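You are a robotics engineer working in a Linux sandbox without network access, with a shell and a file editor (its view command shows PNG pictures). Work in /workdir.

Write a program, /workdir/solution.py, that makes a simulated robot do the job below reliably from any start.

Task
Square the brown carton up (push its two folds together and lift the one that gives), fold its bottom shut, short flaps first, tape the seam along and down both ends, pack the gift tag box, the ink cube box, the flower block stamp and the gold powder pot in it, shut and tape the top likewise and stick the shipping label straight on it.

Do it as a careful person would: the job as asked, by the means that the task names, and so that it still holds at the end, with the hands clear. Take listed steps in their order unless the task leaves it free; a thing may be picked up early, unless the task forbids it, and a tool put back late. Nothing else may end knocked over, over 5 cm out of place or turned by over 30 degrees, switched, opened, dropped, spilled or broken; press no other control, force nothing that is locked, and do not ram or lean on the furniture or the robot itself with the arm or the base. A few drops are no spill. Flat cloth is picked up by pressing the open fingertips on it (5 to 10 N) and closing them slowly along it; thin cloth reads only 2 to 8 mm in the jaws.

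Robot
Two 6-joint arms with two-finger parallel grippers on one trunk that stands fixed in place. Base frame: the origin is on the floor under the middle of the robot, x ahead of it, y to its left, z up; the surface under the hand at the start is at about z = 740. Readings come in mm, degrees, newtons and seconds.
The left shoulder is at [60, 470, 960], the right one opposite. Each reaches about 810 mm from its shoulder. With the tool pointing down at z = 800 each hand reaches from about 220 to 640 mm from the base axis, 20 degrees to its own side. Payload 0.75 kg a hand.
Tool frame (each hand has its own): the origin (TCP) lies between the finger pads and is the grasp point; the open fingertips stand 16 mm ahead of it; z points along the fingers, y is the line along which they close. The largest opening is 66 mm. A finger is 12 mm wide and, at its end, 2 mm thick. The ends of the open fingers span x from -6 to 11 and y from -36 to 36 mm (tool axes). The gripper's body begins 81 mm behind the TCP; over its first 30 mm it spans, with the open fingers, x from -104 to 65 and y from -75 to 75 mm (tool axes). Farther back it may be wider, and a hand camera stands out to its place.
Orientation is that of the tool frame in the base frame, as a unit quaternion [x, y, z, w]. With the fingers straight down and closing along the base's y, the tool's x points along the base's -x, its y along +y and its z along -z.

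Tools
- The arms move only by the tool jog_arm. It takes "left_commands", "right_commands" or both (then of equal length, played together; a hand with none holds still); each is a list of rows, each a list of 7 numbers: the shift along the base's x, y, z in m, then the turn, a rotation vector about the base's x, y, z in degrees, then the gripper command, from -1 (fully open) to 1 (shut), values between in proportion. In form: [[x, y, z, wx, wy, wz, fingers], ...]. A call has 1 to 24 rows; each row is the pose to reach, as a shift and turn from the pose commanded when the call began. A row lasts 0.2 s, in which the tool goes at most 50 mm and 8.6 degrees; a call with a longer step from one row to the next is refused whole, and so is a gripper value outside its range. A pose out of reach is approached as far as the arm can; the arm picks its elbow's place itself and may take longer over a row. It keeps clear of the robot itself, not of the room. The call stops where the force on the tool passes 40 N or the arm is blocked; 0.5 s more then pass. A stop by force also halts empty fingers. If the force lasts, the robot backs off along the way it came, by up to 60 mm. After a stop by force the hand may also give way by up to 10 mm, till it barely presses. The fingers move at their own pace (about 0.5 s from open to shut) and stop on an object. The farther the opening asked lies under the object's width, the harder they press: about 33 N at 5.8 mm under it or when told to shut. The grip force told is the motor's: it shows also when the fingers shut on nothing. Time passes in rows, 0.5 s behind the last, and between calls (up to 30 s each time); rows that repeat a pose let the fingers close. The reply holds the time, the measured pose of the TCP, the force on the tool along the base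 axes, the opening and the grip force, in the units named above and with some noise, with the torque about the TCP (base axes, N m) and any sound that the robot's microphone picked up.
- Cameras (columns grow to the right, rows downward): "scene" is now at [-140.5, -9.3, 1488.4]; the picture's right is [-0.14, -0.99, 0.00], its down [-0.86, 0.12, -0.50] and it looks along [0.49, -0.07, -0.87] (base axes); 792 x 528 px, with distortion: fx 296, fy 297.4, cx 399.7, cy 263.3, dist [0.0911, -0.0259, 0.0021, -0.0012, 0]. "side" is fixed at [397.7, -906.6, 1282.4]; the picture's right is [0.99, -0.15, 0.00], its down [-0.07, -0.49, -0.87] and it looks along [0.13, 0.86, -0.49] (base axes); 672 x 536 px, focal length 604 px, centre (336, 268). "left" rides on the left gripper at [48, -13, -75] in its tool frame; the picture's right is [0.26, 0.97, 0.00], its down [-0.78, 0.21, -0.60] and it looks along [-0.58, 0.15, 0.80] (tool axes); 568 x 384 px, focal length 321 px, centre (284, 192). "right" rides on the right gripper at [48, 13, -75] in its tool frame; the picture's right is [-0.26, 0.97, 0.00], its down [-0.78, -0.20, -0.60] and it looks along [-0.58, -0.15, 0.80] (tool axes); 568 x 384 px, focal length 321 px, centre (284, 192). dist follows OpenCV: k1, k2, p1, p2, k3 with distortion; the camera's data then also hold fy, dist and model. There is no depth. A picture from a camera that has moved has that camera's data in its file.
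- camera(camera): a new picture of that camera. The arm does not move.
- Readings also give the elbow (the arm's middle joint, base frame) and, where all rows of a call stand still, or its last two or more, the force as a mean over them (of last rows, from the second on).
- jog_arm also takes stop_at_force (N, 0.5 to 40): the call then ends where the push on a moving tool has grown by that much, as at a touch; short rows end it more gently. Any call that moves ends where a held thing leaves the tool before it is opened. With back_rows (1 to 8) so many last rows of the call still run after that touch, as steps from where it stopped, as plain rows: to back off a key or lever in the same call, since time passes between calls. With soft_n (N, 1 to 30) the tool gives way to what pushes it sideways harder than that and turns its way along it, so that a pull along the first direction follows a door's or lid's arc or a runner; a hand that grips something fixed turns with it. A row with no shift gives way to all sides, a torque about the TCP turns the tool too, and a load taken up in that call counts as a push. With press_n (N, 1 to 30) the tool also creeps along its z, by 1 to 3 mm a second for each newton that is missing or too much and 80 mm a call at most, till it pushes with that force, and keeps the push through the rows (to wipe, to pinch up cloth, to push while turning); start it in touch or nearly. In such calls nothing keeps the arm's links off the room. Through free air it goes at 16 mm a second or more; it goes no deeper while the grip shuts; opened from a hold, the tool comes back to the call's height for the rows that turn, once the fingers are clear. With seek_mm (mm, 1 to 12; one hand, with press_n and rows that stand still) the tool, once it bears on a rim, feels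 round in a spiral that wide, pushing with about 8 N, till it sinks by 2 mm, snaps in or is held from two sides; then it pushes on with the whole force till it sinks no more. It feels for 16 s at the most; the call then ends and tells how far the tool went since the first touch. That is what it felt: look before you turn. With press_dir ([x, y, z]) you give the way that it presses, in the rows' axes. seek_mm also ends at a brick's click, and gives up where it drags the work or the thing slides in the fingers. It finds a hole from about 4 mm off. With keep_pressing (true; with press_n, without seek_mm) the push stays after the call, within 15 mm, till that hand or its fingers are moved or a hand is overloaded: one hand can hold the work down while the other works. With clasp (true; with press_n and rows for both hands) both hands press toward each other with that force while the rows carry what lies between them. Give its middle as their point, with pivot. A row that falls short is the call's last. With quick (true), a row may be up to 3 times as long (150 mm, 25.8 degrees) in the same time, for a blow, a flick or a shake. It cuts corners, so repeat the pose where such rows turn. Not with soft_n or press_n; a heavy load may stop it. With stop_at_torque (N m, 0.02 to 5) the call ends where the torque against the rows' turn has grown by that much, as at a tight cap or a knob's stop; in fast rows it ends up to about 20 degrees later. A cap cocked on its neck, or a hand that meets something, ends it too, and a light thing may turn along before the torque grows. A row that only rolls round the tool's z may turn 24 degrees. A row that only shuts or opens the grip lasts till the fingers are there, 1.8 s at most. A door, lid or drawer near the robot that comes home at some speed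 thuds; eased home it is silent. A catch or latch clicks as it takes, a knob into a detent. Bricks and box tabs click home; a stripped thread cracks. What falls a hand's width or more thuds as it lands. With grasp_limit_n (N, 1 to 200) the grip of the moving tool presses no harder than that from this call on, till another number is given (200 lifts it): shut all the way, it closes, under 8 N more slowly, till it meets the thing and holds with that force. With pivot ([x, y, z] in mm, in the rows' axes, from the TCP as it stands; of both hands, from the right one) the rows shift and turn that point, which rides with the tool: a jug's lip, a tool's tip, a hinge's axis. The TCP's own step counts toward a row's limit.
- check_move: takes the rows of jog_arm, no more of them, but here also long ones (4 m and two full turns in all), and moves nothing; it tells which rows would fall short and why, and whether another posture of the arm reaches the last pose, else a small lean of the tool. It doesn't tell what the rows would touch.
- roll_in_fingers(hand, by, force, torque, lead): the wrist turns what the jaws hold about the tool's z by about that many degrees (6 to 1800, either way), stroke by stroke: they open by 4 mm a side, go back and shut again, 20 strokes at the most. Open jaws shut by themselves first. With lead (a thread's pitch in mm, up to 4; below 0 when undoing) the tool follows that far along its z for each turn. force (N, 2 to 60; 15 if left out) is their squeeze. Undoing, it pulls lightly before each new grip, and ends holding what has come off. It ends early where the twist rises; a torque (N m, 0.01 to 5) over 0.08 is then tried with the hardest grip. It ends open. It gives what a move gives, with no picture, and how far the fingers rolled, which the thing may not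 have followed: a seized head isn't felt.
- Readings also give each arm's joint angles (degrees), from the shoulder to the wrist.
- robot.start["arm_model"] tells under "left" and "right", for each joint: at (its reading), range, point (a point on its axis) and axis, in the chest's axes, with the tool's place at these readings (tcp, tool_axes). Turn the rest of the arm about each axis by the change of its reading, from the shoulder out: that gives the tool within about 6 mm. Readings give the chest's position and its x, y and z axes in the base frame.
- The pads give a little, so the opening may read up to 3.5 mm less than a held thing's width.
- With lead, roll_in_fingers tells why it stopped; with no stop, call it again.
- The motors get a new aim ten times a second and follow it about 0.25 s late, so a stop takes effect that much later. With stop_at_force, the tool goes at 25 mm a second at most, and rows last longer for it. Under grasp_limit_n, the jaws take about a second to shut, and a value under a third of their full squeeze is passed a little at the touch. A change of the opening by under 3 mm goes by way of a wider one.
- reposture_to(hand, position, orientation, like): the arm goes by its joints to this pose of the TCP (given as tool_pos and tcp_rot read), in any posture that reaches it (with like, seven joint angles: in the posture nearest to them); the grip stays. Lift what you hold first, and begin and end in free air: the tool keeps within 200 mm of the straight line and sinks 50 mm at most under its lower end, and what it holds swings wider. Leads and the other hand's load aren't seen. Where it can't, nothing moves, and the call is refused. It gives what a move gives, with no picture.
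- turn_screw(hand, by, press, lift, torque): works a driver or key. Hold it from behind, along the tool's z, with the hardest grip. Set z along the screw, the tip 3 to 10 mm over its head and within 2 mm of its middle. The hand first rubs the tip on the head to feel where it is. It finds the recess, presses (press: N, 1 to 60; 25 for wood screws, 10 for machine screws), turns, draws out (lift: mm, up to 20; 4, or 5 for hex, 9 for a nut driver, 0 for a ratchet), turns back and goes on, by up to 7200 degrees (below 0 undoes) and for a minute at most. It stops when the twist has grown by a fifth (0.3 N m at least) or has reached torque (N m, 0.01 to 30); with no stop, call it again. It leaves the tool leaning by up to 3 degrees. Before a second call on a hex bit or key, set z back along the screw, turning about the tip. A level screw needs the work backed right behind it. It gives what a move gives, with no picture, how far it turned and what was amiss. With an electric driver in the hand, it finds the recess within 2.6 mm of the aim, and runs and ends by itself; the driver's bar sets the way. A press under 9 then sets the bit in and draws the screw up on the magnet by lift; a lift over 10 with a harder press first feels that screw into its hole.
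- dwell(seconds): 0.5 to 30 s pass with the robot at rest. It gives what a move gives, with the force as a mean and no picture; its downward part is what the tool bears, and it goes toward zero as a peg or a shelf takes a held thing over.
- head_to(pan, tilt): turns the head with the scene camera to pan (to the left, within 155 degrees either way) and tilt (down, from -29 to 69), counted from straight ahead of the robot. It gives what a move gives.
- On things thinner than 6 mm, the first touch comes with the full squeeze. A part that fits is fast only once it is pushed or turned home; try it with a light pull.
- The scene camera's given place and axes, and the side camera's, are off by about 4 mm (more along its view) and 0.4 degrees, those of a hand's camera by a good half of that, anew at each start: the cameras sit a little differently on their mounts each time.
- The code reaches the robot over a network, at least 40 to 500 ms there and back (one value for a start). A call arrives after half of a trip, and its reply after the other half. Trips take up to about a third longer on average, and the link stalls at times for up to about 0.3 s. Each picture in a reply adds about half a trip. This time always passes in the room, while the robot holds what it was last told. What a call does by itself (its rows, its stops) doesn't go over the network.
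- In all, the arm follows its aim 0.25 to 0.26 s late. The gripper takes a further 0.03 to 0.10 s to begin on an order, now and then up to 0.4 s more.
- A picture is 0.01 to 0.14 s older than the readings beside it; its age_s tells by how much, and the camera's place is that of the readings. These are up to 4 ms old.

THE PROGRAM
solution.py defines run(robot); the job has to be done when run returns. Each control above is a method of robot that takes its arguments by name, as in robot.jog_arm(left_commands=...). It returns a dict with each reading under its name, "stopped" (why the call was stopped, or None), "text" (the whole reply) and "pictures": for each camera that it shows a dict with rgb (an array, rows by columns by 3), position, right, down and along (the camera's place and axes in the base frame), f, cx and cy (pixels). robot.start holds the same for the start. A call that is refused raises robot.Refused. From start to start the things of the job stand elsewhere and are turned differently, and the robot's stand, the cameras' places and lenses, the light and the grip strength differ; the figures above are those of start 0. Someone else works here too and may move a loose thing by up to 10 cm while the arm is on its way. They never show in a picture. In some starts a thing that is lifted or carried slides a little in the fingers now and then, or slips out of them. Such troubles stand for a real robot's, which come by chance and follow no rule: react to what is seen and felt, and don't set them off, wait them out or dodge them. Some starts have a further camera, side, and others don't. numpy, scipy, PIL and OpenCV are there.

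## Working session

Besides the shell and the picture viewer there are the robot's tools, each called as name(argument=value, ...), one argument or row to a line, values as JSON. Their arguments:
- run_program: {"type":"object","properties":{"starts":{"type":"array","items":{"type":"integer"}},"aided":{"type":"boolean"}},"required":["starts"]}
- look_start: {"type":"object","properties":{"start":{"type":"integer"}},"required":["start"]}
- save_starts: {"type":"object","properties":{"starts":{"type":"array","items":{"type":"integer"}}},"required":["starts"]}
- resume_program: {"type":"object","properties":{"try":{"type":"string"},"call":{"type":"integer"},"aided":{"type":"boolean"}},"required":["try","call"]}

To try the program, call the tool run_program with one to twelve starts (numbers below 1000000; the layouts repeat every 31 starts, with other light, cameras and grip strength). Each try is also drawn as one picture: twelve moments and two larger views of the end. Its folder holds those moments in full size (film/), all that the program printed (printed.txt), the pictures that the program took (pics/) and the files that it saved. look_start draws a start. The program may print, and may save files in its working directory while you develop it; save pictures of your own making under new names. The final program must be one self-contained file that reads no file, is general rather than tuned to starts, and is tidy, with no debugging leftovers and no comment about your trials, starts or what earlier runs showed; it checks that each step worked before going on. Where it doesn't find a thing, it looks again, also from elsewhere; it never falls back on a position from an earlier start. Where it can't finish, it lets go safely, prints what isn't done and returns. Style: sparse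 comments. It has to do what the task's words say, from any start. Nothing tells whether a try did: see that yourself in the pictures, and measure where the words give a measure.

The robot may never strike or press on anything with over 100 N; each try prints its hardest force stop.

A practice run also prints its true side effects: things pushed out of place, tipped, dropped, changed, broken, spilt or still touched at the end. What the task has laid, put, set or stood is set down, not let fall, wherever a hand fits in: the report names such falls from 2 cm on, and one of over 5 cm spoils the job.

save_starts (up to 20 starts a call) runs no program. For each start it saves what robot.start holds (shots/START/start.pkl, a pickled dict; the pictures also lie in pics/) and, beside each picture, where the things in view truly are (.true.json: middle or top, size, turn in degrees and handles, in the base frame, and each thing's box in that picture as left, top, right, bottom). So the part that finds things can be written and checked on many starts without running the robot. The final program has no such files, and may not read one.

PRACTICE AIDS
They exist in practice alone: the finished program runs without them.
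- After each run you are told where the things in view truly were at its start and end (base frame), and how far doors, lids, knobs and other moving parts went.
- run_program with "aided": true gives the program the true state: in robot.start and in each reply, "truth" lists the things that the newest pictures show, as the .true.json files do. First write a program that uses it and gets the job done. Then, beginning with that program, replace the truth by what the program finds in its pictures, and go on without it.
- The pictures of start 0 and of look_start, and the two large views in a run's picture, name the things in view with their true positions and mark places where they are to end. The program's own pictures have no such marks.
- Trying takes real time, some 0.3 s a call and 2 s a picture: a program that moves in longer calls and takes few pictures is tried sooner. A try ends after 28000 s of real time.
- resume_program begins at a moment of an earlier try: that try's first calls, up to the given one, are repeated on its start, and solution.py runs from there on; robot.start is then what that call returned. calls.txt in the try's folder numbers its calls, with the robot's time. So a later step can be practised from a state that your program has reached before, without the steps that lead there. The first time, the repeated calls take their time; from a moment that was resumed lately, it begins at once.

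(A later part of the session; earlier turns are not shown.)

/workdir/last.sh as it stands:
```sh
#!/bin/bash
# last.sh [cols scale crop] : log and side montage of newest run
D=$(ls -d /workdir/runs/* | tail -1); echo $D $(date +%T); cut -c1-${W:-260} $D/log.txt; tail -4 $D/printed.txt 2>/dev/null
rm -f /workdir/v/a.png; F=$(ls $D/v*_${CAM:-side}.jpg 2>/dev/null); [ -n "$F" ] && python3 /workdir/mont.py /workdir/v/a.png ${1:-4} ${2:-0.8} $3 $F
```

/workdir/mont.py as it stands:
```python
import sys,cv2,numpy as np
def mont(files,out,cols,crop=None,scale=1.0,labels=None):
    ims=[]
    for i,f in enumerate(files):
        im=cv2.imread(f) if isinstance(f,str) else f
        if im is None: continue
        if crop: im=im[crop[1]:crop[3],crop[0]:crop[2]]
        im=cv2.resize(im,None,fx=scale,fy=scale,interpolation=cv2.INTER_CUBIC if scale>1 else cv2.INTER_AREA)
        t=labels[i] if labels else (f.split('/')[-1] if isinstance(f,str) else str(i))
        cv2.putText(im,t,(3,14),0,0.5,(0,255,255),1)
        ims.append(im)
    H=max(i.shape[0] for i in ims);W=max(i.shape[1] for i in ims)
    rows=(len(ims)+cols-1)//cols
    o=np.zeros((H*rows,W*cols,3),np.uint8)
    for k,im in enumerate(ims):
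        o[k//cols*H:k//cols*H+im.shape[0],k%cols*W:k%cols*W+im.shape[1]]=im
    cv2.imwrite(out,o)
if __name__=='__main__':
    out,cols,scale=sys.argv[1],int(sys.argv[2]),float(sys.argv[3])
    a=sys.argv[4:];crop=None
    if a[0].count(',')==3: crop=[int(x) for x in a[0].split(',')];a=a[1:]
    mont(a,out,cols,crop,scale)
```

resume_program(
  try="050_start1",
  call=275,
  aided=true,
)

```text
start 1: the program ran to its end; ended at 499 s after 42 calls; force stops 0; side effects: none; picture: runs/051_start1/film.png
truly, at the start (base frame, mm): brown carton middle [486.0, 75.0, 742.0], turned -84.0 degrees; gift tag box middle [414.0, 386.0, 763.0], turned 177.0 degrees; brown carton inside top [446.0, 71.0, 818.0], turned -84.0 degrees; ink cube box middle [417.0, 456.0, 761.0], turned 177.0 degrees; flower block stamp middle [410.0, 312.0, 761.0], turned 177.0 degrees; gold powder pot middle [407.0, 240.0, 768.0], turned 177.0 degrees; shipping label middle [450.0, -440.0, 815.0], turned -112.0 degrees; brown carton back bottom flap middle [417.0, -82.0, 751.0], turned to 0.0 degrees (shut 90.0, open 0.0); brown carton right bottom flap middle [424.0, -112.0, 744.0], turned to -0.0 degrees (shut 90.0, open 0.0); brown carton front bottom flap middle [402.0, 67.0, 742.0], turned to 0.0 degrees (shut 90.0, open 0.0); brown carton left bottom flap middle [403.0, 97.0, 748.0], turned to 0.0 degrees (shut 90.0, open 0.0); brown carton back wall middle [500.0, -74.0, 751.0], turned to 178.0 degrees (shut 90.0, open 0.0); brown carton right wall middle [503.0, -104.0, 744.0], turned to 2.0 degrees (shut 90.0, open 0.0); brown carton left wall middle [483.0, 105.0, 748.0], turned to 2.0 degrees (shut 90.0, open 0.0); brown carton back top flap middle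 [584.0, -66.0, 751.0], turned to 0.0 degrees (shut 90.0, open 0.0); order board middle [412.0, 348.0, 744.0], turned 177.0 degrees
truly, at the end (base frame, mm): brown carton middle [496.0, 16.0, 787.0], turned -105.0 degrees; gift tag box middle [414.0, 386.0, 763.0], turned 177.0 degrees; ink cube box middle [417.0, 456.0, 761.0], turned 177.0 degrees; flower block stamp middle [410.0, 312.0, 761.0], turned 177.0 degrees; gold powder pot middle [407.0, 240.0, 768.0], turned 177.0 degrees; shipping label middle [450.0, -440.0, 815.0], turned -112.0 degrees; brown carton left wall middle [448.0, 135.0, 787.0], turned to 87.4 degrees (shut 90.0, open 0.0); brown carton left top flap middle [448.0, 135.0, 867.0], turned to 0.0 degrees (shut 90.0, open 0.0); brown carton right wall middle [393.0, -72.0, 787.0], turned to 87.4 degrees (shut 90.0, open 0.0); brown carton right top flap middle [394.0, -72.0, 867.0], turned to -0.0 degrees (shut 90.0, open 0.0); brown carton back wall middle [346.0, 48.0, 787.0], turned to 92.6 degrees (shut 90.0, open 0.0); brown carton left bottom flap middle [440.0, 98.0, 746.0], turned to 89.8 degrees (shut 90.0, open 0.0); brown carton back top flap middle [346.0, 48.0, 871.0], turned to 0.4 degrees (shut 90.0, open 0.0); brown carton right bottom flap middle [402.0, -34.0, 746.0], turned to 89.8 degrees (shut 90.0, open 0.0); brown carton front top flap middle [496.0, 16.0, 871.0], turned to 0.0 degrees (shut 90.0, open 0.0); teal tape gun middle [482.0, -267.0, 769.0], turned -8.0 degrees
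truly, parts that move: brown carton back bottom flap turns from 90 (shut) to 0 (open) degrees: 0 at the start, 0 to 90.3 on the way, 90.1 at the end; brown carton right bottom flap turns from 90 (shut) to 0 (open) degrees: -0 at the start, -0 to 90 on the way, 89.8 at the end; brown carton front bottom flap turns from 90 (shut) to 0 (open) degrees: 0 at the start, 0 to 90.3 on the way, 90.1 at the end; brown carton left bottom flap turns from 90 (shut) to 0 (open) degrees: 0 at the start, 0 to 89.9 on the way, 89.8 at the end; brown carton back wall turns from 90 (shut) to 0 (open) degrees: 178 at the start, 92.6 to 178 on the way, 92.6 at the end; brown carton right wall turns from 90 (shut) to 0 (open) degrees: 2 at the start, 2 to 87.4 on the way, 87.4 at the end; brown carton left wall turns from 90 (shut) to 0 (open) degrees: 2 at the start, 2 to 87.4 on the way, 87.4 at the end; brown carton back top flap turns from 90 (shut) to 0 (open) degrees: 0 at the start, 0 to 0.5 on the way, 0.4 at the end
```

```bash
cd /workdir && ./last.sh 4 0.9 60,80,560,460
```

```text
/workdir/runs/051_start1 19:54:18
[281 429s]  th87 B[90 90 90 90] T[? ? 0 ? box [486.9 -42.4 861.1] y-40 [0.0, 0.0, 1.0] | le[ 1.  -2.3  5.5] F[ 0  0 -4] re[-2.5 -3.7 -6.3] F[ 5  1 -5]
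[287 441s] down handle [1.7 1.9 1.3] droop -0.9 swing -0.8 w 21.7 th87 B[90 90 90 90 le[ 1.1 -2.6 12.1] F[ 3 -4 -2] re[1.1 0.5 1.1] F[ 4  2 -9]
[291 445s]  th87 B[90 90 90 90] T[? ? 0 ? box [486.6 -42.2 861. ] y-40 [0.01, 0.0, 1.0] | le[ 1.1 -2.6 13.6] F[ 2 -5 -1] re[ 0.2 -0.9  2.2] F[ 6  4 -6]
[291 445s] [('teal tape gun', [482.0, -267.0, 769.0], -8.0, 0, [[387.0, -272.0, 769.0]], [307.0, 125.0, 58.0])]
[291 445s] CKPT home real 94
[291 445s] 1 [array([ 24.6,  33.8, 105. ,  89.3,  48.9,  49.6]), array([10.5, 43.5, 84.9, 68.5, 67.9, 57.4])]
[302 475s]  th87 B[90 90 90 90] T[0 -0 ? ? box [483.  -41.7 861.2] y-39 [0.0, 0.0, 1.0] | le[-0.1  0.5  2.9] F[-10  19   5] re[ 1.7 -0.7  2.1] F[ -7 -17   4]
[302 475s] CKPT clasp real 134
[305 479s]  th87 B[90 90 90 90] T[0 -0 ? ? box [422.7   7.9 941.1] y-38 [0.0, 0.01, 1.0] | le[-3.2 -3.5  0.8] F[ 3  3 -5] re[-2.  -1.4  1.1] F[12 -6 -5]
[308 485s]  th87 B[90 90 90 ?] T[0 -0 0 0 box [407.4   5.9 923.7] y-75 [-0.96, -0.27, -0.01] | le[-3.7 -2.9 -1.8] F[-9 10  2] re[-3.2  2.6  1. ] F[ -6 -11   5]
[311 490s]  th87 B[? 90 90 90] T[0 -0 0 0 box [423.5  10.9 909.5] y-112 [-0.01, 0.02, -1.0] | le[ 0.1 -0.5  2.5] F[ 5  5 -3] re[-3.1  1.3 -2.7] F[13 -5 -5]
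[314 495s]  th87 B[90 90 90 ?] T[0 -0 0 0 box [427.3  30.2 789.7] y-105 [0.01, 0.0, -1.0] | le[ 2.8 -0.2  1.5] F[-8 15  2] re[ 0.7 -1.1  0.5] F[ -5 -16   3]
[317 498s]  th87 B[90 90 ? ?] T[0 -0 0 0 box [420.9  31.7 787.2] y76 [0.0, 0.0, 1.0] | le[-0.7 -1.7  2.4] F[ 4 -4 -6] re[ 0.5 -0.   0.1] F[-5 -1  2]
[317 498s] CKPT flipped real 185
```

View /workdir/v/a.png

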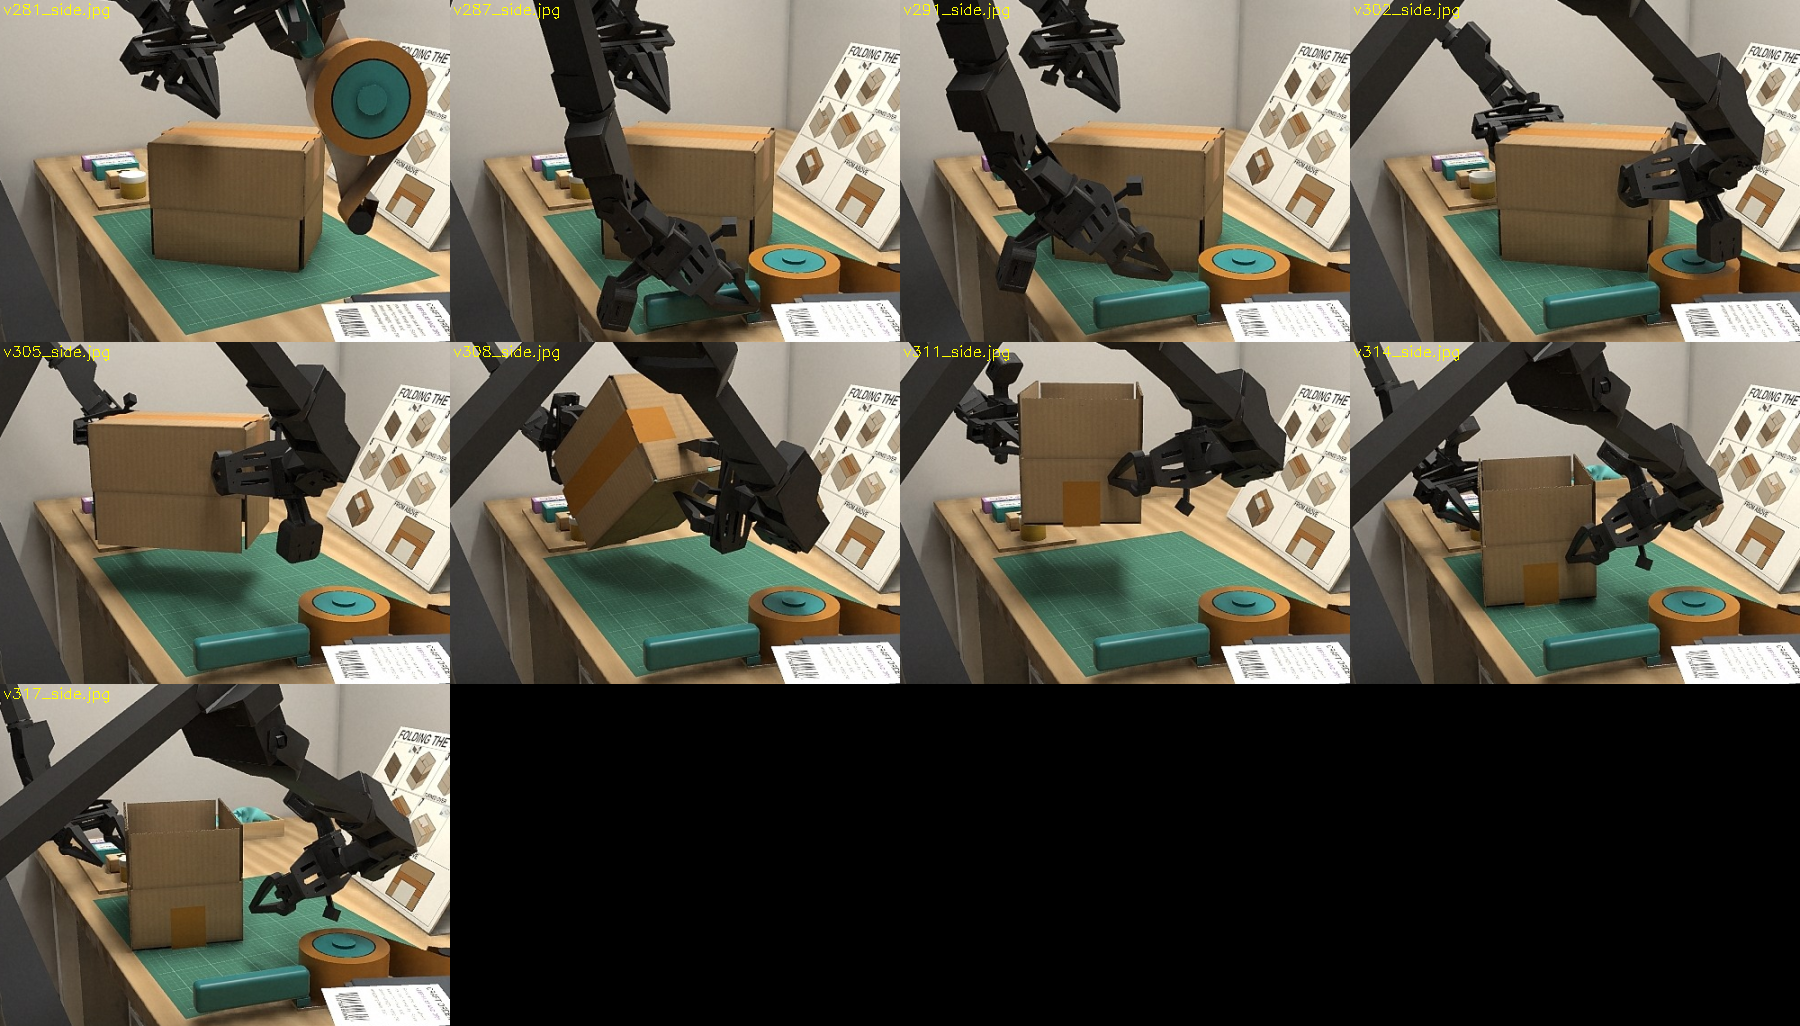

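```bash
cd /workdir && ls . src dev && wc -l src/*.py dev/*.py && cat build.py last.sh && cat src/a_core.py
```

```text
.:
build.py
dev
last.sh
mont.py
pics
runs
shots
solution.py
src
start0
v

dev:
cal1.pkl
cal2.pkl
devtools.py
dry.py
e1.py
e10.py
e11.py
e12.py
e2.py
e3.py
e4.py
e5.py
e6.py
e7.py
e8.py
e9.py
f1.py
f10.py
f11.py
f12.py
f13.py
f14.py
f15.py
f16.py
f17.py
f18.py
f19.py
f2.py
f20.py
f21.py
f22.py
f23.py
f24.py
f3.py
f4.py
f5.py
f6.py
f7.py
f8.py
f9.py
fit1.py
fit2.py
fit3.py
fit4.py
geo.py
k1.py
k2.py
k3.py
k4.py
kin.py
lay.py
lib0.py
lib1.py
matfit.py
off.py
off2.py
ov.py

src:
a_core.py
b_view.py
c_space.py
d_carton.py
   412 src/a_core.py
   265 src/b_view.py
   163 src/c_space.py
    35 src/d_carton.py
   183 dev/devtools.py
    28 dev/dry.py
    22 dev/e1.py
    15 dev/e10.py
    19 dev/e11.py
    25 dev/e12.py
    25 dev/e2.py
    12 dev/e3.py
    13 dev/e4.py
    19 dev/e5.py
    19 dev/e6.py
    20 dev/e7.py
    27 dev/e8.py
    13 dev/e9.py
    19 dev/f1.py
    20 dev/f10.py
    14 dev/f11.py
    23 dev/f12.py
    10 dev/f13.py
    22 dev/f14.py
    17 dev/f15.py
    21 dev/f16.py
     7 dev/f17.py
    13 dev/f18.py
    11 dev/f19.py
    15 dev/f2.py
    26 dev/f20.py
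     9 dev/f21.py
    20 dev/f22.py
    15 dev/f23.py
    34 dev/f24.py
     7 dev/f3.py
    14 dev/f4.py
    15 dev/f5.py
    18 dev/f6.py
    23 dev/f7.py
    15 dev/f8.py
    12 dev/f9.py
    24 dev/fit1.py
    27 dev/fit2.py
    26 dev/fit3.py
    30 dev/fit4.py
    23 dev/geo.py
    32 dev/k1.py
    15 dev/k2.py
    17 dev/k3.py
    25 dev/k4.py
    40 dev/kin.py
    14 dev/lay.py
    34 dev/lib0.py
    44 dev/lib1.py
    78 dev/matfit.py
     8 dev/off.py
     4 dev/off2.py
    20 dev/ov.py
  2176 total
import sys,glob,json
# build.py exp.py [run ckpt] | final
src=''.join(open(f).read() for f in sorted(glob.glob('/workdir/src/*.py')))
if sys.argv[1]=='final': out=src.rstrip()+'\n'
else:
    res=None
    if len(sys.argv)>2:
        d=glob.glob(f'/workdir/runs/{sys.argv[2]}*')[0]; res=open(f'{d}/ck_{sys.argv[3]}.json').read(); j=json.loads(res)
        print('try',d.split('/')[-1],'call',j['calls'],'t',j['t'],[l.strip() for l in open(d+'/calls.txt') if l.split()[0]==str(j['calls'])])
    out=src+f'RESUME={res!r}\n'+open('/workdir/dev/devtools.py').read()+open(f'/workdir/dev/{sys.argv[1]}.py').read()
    out+='''
_run=run
def run(robot):
    try: _run(robot)
    except Exception as e:
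        log('CRASH',repr(e),[f'{f.name}:{f.lineno}' for f in traceback.extract_tb(e.__traceback__)][1:])
'''
compile(out,'s','exec'); open('/workdir/solution.py','w').write(out)
#!/bin/bash
# last.sh [cols scale crop] : log and side montage of newest run
D=$(ls -d /workdir/runs/* | tail -1); echo $D $(date +%T); cut -c1-${W:-260} $D/log.txt; tail -4 $D/printed.txt 2>/dev/null
rm -f /workdir/v/a.png; F=$(ls $D/v*_${CAM:-side}.jpg 2>/dev/null); [ -n "$F" ] && python3 /workdir/mont.py /workdir/v/a.png ${1:-4} ${2:-0.8} $3 $F
import copy

import cv2
import numpy as np
from scipy.spatial.distance import cdist
from scipy.spatial.transform import Rotation

TABLE = 740.0
HANDS = ("left", "right")
SIDE = {"left": -1, "right": 1}
OPEN, SHUT = -1.0, 1.0
EX, EY, EZ = np.eye(3)


class Failed(Exception):
    """A step could not be done."""


# ---------------------------------------------------------------- geometry

def vec(*v):
    return np.array(v, float)


def unit(v):
    return np.asarray(v, float) / np.linalg.norm(v)


def wrap(a, period=360.0):
    return (a + period / 2) % period - period / 2


def cos(a):
    return np.cos(np.radians(a))


def sin(a):
    return np.sin(np.radians(a))


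def heading(v):
    return np.degrees(np.arctan2(v[1], v[0]))


def rx(a):
    c, s = cos(a), sin(a)
    return np.array([[1, 0, 0], [0, c, -s], [0, s, c]])


def ry(a):
    c, s = cos(a), sin(a)
    return np.array([[c, 0, s], [0, 1, 0], [-s, 0, c]])


def rz(a):
    c, s = cos(a), sin(a)
    return np.array([[c, -s, 0], [s, c, 0], [0, 0, 1]])


def turn(v):
    return cv2.Rodrigues(np.radians(np.asarray(v, float)))[0]


def turn_of(R):
    return Rotation.from_matrix(R).as_rotvec(degrees=True)


def frame(z, y):
    """Tool axes with the fingers along z, closing as nearly as possible along y."""
    z = unit(z)
    y = unit(np.asarray(y, float) - z * np.dot(y, z))
    return np.column_stack([np.cross(y, z), y, z])


FLANGE = np.array([[0, 0, 1.0], [0, 1, 0], [-1, 0, 0]])


def aim(yaw, pitch=90.0, roll=0.0):
    """Tool axes that point towards yaw and down by pitch; at roll 0 the jaws close level."""
    return rz(yaw) @ ry(pitch) @ rx(roll) @ FLANGE


class Pose:
    """A rigid frame."""

    def __init__(self, p, R):
        self.p, self.R = np.asarray(p, float), np.asarray(R, float)

    def __call__(self, *local):
        return np.asarray(local[0] if len(local) == 1 else local, float) @ self.R.T + self.p

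    def __matmul__(self, other):
        return Pose(self(other.p), self.R @ other.R)

    def __add__(self, shift):
        return Pose(self.p + shift, self.R)

    def __sub__(self, shift):
        return Pose(self.p - shift, self.R)

    def inv(self):
        return Pose(-self.p @ self.R, self.R.T)

    def local(self, P):
        return (np.asarray(P, float) - self.p) @ self.R

    def ahead(self, d):
        return Pose(self.p + self.R[:, 2] * d, self.R)

    def turned(self, R, about):
        return Pose(about + R @ (self.p - about), R @ self.R)

    def towards(self, other, t):
        return Pose(self.p + (other.p - self.p) * t, turn(turn_of(other.R @ self.R.T) * t) @ self.R)

    def apart(self, other):
        return np.linalg.norm(other.p - self.p), np.linalg.norm(turn_of(other.R @ self.R.T))

    @property
    def yaw(self):
        return heading(self.R[:, 0])


def gauss_newton(residual, x, steps=6, robust=None, h=1e-3):
    """Least squares; robust gives a Cauchy scale per residual. Returns x, residuals, covariance."""
    x = np.array(x, float)
    for step in range(steps):
        e = residual(x)
        J = np.stack([(residual(x + d * h) - e) / h for d in np.eye(len(x))], 1)
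        w = np.ones(len(e)) if robust is None else 1 / (1 + (e / (robust * (3 if step < steps // 3 else 1))) ** 2)
        H = J.T @ (J * w[:, None]) + 1e-9 * np.eye(len(x))
        x -= np.linalg.solve(H, J.T @ (w * e))
    return x, residual(x), np.linalg.inv(H)


# ---------------------------------------------------------------- arms

SHOULDER = {"left": vec(60, 470, 960), "right": vec(60, -470, 960)}
UPPER_ARM, FOREARM, HAND = vec(59.55, 0, 300), 300.0, 200.0
Q_LOW, Q_HIGH = vec(-175, -104, 2, -175, -105, -175), vec(175, 70, 178, 175, 126, 175)
SAG = vec(0, 0.16, 0.09, 0.2, 0.4, 0.5)
FLEX = vec(0, 0, 0.02, 0.2, 0.1, 0.1)
FRICTION = vec(0.13, 0.52, 0.5, 0.2, 0.22, 0.3)
LOAD_FRICTION = vec(0, 0.076, 0, 0, 0, 0)
COMPLIANCE = vec(0.34, 0.2, 0.14, 0.7, 0.4, 0.6)
TIP = vec(2.5, 0, 16)
NOTHING = np.zeros(3)


def chain(hand, q):
    """The tool's pose, the joints' axes and a point on each axis."""
    s, base = SIDE[hand], SHOULDER[hand]
    R0 = rz(s * q[0])
    elbow = base + R0 @ ry(q[1]) @ UPPER_ARM
    R2 = R0 @ ry(q[1] + q[2] - 90)
    wrist = elbow + R2[:, 0] * FOREARM
    R3 = R2 @ rx(s * q[3])
    R4 = R3 @ ry(q[4])
    axes = np.array([s * EZ, R0[:, 1], R0[:, 1], s * R2[:, 0], R3[:, 1], s * R4[:, 0]])
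    points = np.array([base, base, elbow, wrist, wrist, wrist])
    return Pose(wrist + R4[:, 0] * HAND, R4 @ rx(s * q[5]) @ FLANGE), axes, points


def forward(hand, q):
    return chain(hand, q)[0]


def postures(hand, pose):
    """Both joint solutions for a pose (wrist bent down, bent up); none if it is too far."""
    s = SIDE[hand]
    w = pose.p - pose.R[:, 2] * HAND - SHOULDER[hand]
    upper, offset = np.linalg.norm(UPPER_ARM), np.degrees(np.arctan2(UPPER_ARM[0], UPPER_ARM[2]))
    c = (w @ w - upper ** 2 - FOREARM ** 2) / (2 * upper * FOREARM)
    if abs(c) > 1:
        return []
    bend = np.degrees(np.arccos(c))
    q1 = heading([w[2], np.hypot(w[0], w[1])]) - heading([upper + FOREARM * c, FOREARM * sin(bend)]) - offset
    q2 = bend + offset
    M = (rz(heading(w)) @ ry(q1 + q2 - 90)).T @ pose.R @ FLANGE.T
    q3, q5 = heading([-M[2, 0], M[1, 0]]), heading([M[0, 2], M[0, 1]])
    q4 = np.degrees(np.arccos(np.clip(M[0, 0], -1, 1)))
    return [vec(s * heading(w), q1, q2, s * wrap(q3 + k), q4 * (-1 if k else 1), s * wrap(q5 + k)) for k in (0, 180)]


def room(q):
    """Degrees left to the nearest joint limit."""
    return min((q - Q_LOW).min(), (Q_HIGH - q).min())


def inverse(hand, pose, near=None):
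    found = postures(hand, pose)
    if near is None:
        found = found[:1]
    if not found:
        return None
    q = found[0] if near is None else min(found, key=lambda q: np.abs(q - near).sum())
    return q if room(q) > 0 else None


def weight_torque(hand, q, load=None):
    """Gravity's torque on each joint; load is (kg, point in the tool frame)."""
    tool, axes, points = chain(hand, q)
    base, elbow, wrist = points[0], points[2], points[3]
    masses = [(0.8, (base + 2 * elbow) / 3, 2), (0.4, 0.6 * elbow + 0.4 * wrist, 3),
              (0.4, 0.2 * elbow + 0.8 * wrist, 4), (0.9, tool(0, 0, -110), 6), (0.15, tool(-80, 0, -100), 6)]
    if load:
        masses.append((load[0], tool(load[1]), 6))
    torque = np.zeros(6)
    for kg, place, joints in masses:
        d = place - points[:joints]
        torque[:joints] += kg * 0.00981 * (d[:, 0] * axes[:joints, 1] - d[:, 1] * axes[:joints, 0])
    return torque


class Arm:
    """One arm's calibration, and the commands that make up for its sag and friction."""

    def __init__(self, hand, reading):
        self.hand = hand
        self.offset = np.zeros(6)
        self.mount = Pose(np.zeros(3), np.eye(3))
        self.load = self.cargo = None
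        self.grip, self.push, self.contact = OPEN, NOTHING, TIP
        self.way = np.zeros(6)
        self.trim = np.zeros(6)
        self.update(reading)
        self.command = self.read
        self.goal = self.q

    def update(self, reading):
        h = self.hand
        self.read = Pose(reading[h + "_tool_pos"], Rotation.from_quat(reading[h + "_tcp_rot"]).as_matrix())
        coarse = np.array(reading[h + "_joint angles"], float)[[0, 1, 3, 4, 5, 6]]
        self.q_read = coarse
        self.width = reading[h + "_gripper_width"]
        self.force = np.array(reading[h + "_contact_force"], float)

    @property
    def q(self):
        return self.q_read + self.offset + FLEX * weight_torque(self.hand, self.q_read, self.load)

    @property
    def pose(self):
        """Where the tool truly is."""
        fine = forward(self.hand, self.q_read).inv() @ self.read
        return forward(self.hand, self.q) @ fine

    @property
    def target(self):
        """Where the tool was last meant to go."""
        return forward(self.hand, self.goal)

    def motor_angles(self, q, way, push=NOTHING):
        g = weight_torque(self.hand, q, self.load)
        tool, axes, points = chain(self.hand, q)
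        effort = (axes * np.cross(tool(self.contact) - points, push)).sum(1) / 1000
        return (q - self.offset - (SAG + FLEX) * g + way * (FRICTION + LOAD_FRICTION * np.abs(g))
                + COMPLIANCE * effort + self.trim)

    def halted(self):
        """After a stop the robot commands the pose that keeps the arm where it is."""
        self.goal, self.way, self.trim, self.push = self.q, np.zeros(6), np.zeros(6), NOTHING
        self.command = forward(self.hand, self.motor_angles(self.q, self.way))

    def plan(self, track):
        """The command poses and friction directions for a run of (true joint angles, grip, push)."""
        way, before, out = self.way, self.goal, []
        for q, _, push in track:
            way = np.clip(way + (q - before) / 0.08, -1, 1)
            out.append((forward(self.hand, self.motor_angles(q, way, push)), way))
            before = q
        return out


class Rig:
    """The robot in true coordinates."""

    def __init__(self, robot):
        self.robot = robot
        self.arms = {h: Arm(h, robot.start) for h in HANDS}
        self.head = Pose(np.zeros(3), np.eye(3))
        self.mat = None
        self.things = {}

    def __getitem__(self, hand):
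        return self.arms[hand]

    def call(self, name, **args):
        reply = getattr(self.robot, name)(**args)
        if "left_tool_pos" in reply:
            for arm in self.arms.values():
                arm.update(reply)
        return reply

    def look(self, name):
        view = View(self.call("camera", camera=name)["pictures"][name])
        view.name = name
        if name == "scene":
            view.pose = view.pose @ self.head
        else:
            arm = self[name]
            view.on_tool = arm.read.inv() @ view.pose
            view.pose = arm.pose @ view.on_tool @ arm.mount
        return view

    def move(self, *stops, speed=25.0, spin=6.0, hold=1, by_joints=False, **options):
        """Straight moves through stops, each {hand: pose or (pose, grip, push)}; mm and degrees a row."""
        hands = [h for h in HANDS if any(h in stop for stop in stops)]
        tracks = {h: [(self[h].goal, self[h].grip, self[h].push)] for h in hands}
        for stop in stops:
            legs, rows = {}, 1
            for h in hands:
                q, grip, push = tracks[h][-1]
                given = stop[h] if isinstance(stop.get(h), tuple) else (stop.get(h),)
                pose, new_grip, new_push = (given + (None, None))[:3]
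                if new_push is None:
                    new_push = push if pose is None else NOTHING
                start = forward(h, q)
                legs[h] = (start, q, pose or start, grip if new_grip is None else new_grip, push, new_push)
                far, angle = start.apart(legs[h][2])
                rows = max(rows, far / speed, angle / spin, np.linalg.norm(new_push - push) / 6)
                if by_joints:
                    rows = max(rows, np.abs(self.solve(h, legs[h][2], q) - q).max() / spin)
            rows = int(np.ceil(rows - 1e-3))
            for h, (start, q0, end, grip, push, new_push) in legs.items():
                for t in np.arange(1, rows + 1) / rows:
                    if by_joints:
                        q = q0 + (self.solve(h, end, q0) - q0) * t
                    else:
                        q = self.solve(h, start.towards(end, t), tracks[h][-1][0])
                    tracks[h].append((q, grip, push + (new_push - push) * t))
        return self.play({h: track[1:] for h, track in tracks.items()}, hold, **options)

    @staticmethod
    def solve(hand, pose, near):
        q = inverse(hand, pose, near)
        if q is None:
            raise Failed(f"the {hand} arm does not reach {np.round(pose.p)}")
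        return q

    def play(self, tracks, hold, **options):
        """Sends rows of (true joint angles, grip, push). Returns why the robot stopped, if it did."""
        plans = {h: self[h].plan(track) for h, track in tracks.items()}
        rows, before = [], {h: self[h].command for h in tracks}
        for i in range(len(next(iter(tracks.values())))):
            steps = [before[h].apart(plans[h][i][0]) for h in tracks]
            parts = int(max(max(far / 49, angle / 8.4) for far, angle in steps)) + 1
            for t in np.arange(1, parts + 1) / parts:
                rows.append({h: (before[h].towards(plans[h][i][0], t), plans[h][i][1], *tracks[h][i]) for h in tracks})
            before = {h: plans[h][i][0] for h in tracks}
        rows += rows[-1:] * hold
        while rows:
            count = 0
            while count < min(24, len(rows)) and all(self[h].command.apart(rows[count][h][0])[1] < 170 for h in tracks):
                count += 1
            batch, rows = rows[:count], rows[count:]
            commands = {}
            for h in tracks:
                origin = self[h].command
                commands[h + "_commands"] = [
                    [*map(float, (row[h][0].p - origin.p) / 1000), *map(float, turn_of(row[h][0].R @ origin.R.T)),
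                     float(row[h][3])] for row in batch]
            reply = self.call("jog_arm", **commands, **options)
            for h in tracks:
                arm = self[h]
                arm.command, arm.way, arm.goal, arm.grip, arm.push = batch[-1][h]
            if reply["stopped"]:
                for arm in self.arms.values():
                    arm.halted()
                return reply["stopped"]
        return None

    def go(self, hand, *poses, grip=None, push=None, **options):
        return self.move(*[{hand: (pose, grip, push)} for pose in poses], **options)

    def jaws(self, hand, grip, rows=3, **options):
        return self.move({hand: (None, grip)}, hold=rows, **options)

    def settle(self, *hands, within=2.0, tries=2):
        """In free air, takes out what is left between where the hands are and where they should be."""
        for _ in range(tries):
            off = [h for h in hands if self[h].pose.apart(self[h].target)[0] > within]
            if not off:
                break
            for h in off:
                arm = self[h]
                error = arm.goal - arm.q
                back = (error * arm.way < 0) & (np.abs(error) > 0.15)
                arm.trim = np.clip(arm.trim + 0.7 * error, -2.5, 2.5)
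                arm.way = np.where(back, 0.7 * np.sign(error), arm.way)
            self.play({h: [(self[h].goal, self[h].grip, NOTHING)] for h in off}, 1)

    def swing(self, hand, pose, near=None):
        """Goes by the joints, in free air."""
        arm = self[hand]
        q = self.solve(hand, pose, near)
        arm.trim, arm.push = np.zeros(6), NOTHING
        way = np.clip(q - arm.q, -1, 1)
        motors = arm.motor_angles(q, way)
        command = forward(hand, motors)
        reply = self.call("reposture_to", hand=hand, position=list(map(float, command.p)),
                          orientation=list(map(float, Rotation.from_matrix(command.R).as_quat())),
                          like=list(map(float, np.insert(motors, 2, 0))))
        arm.command, arm.goal, arm.way = command, q, way
        return reply["stopped"]


def opening(mm):
    """The gripper command for an opening."""
    return float(np.clip(1 - mm / 33.0, -1, 1))
```

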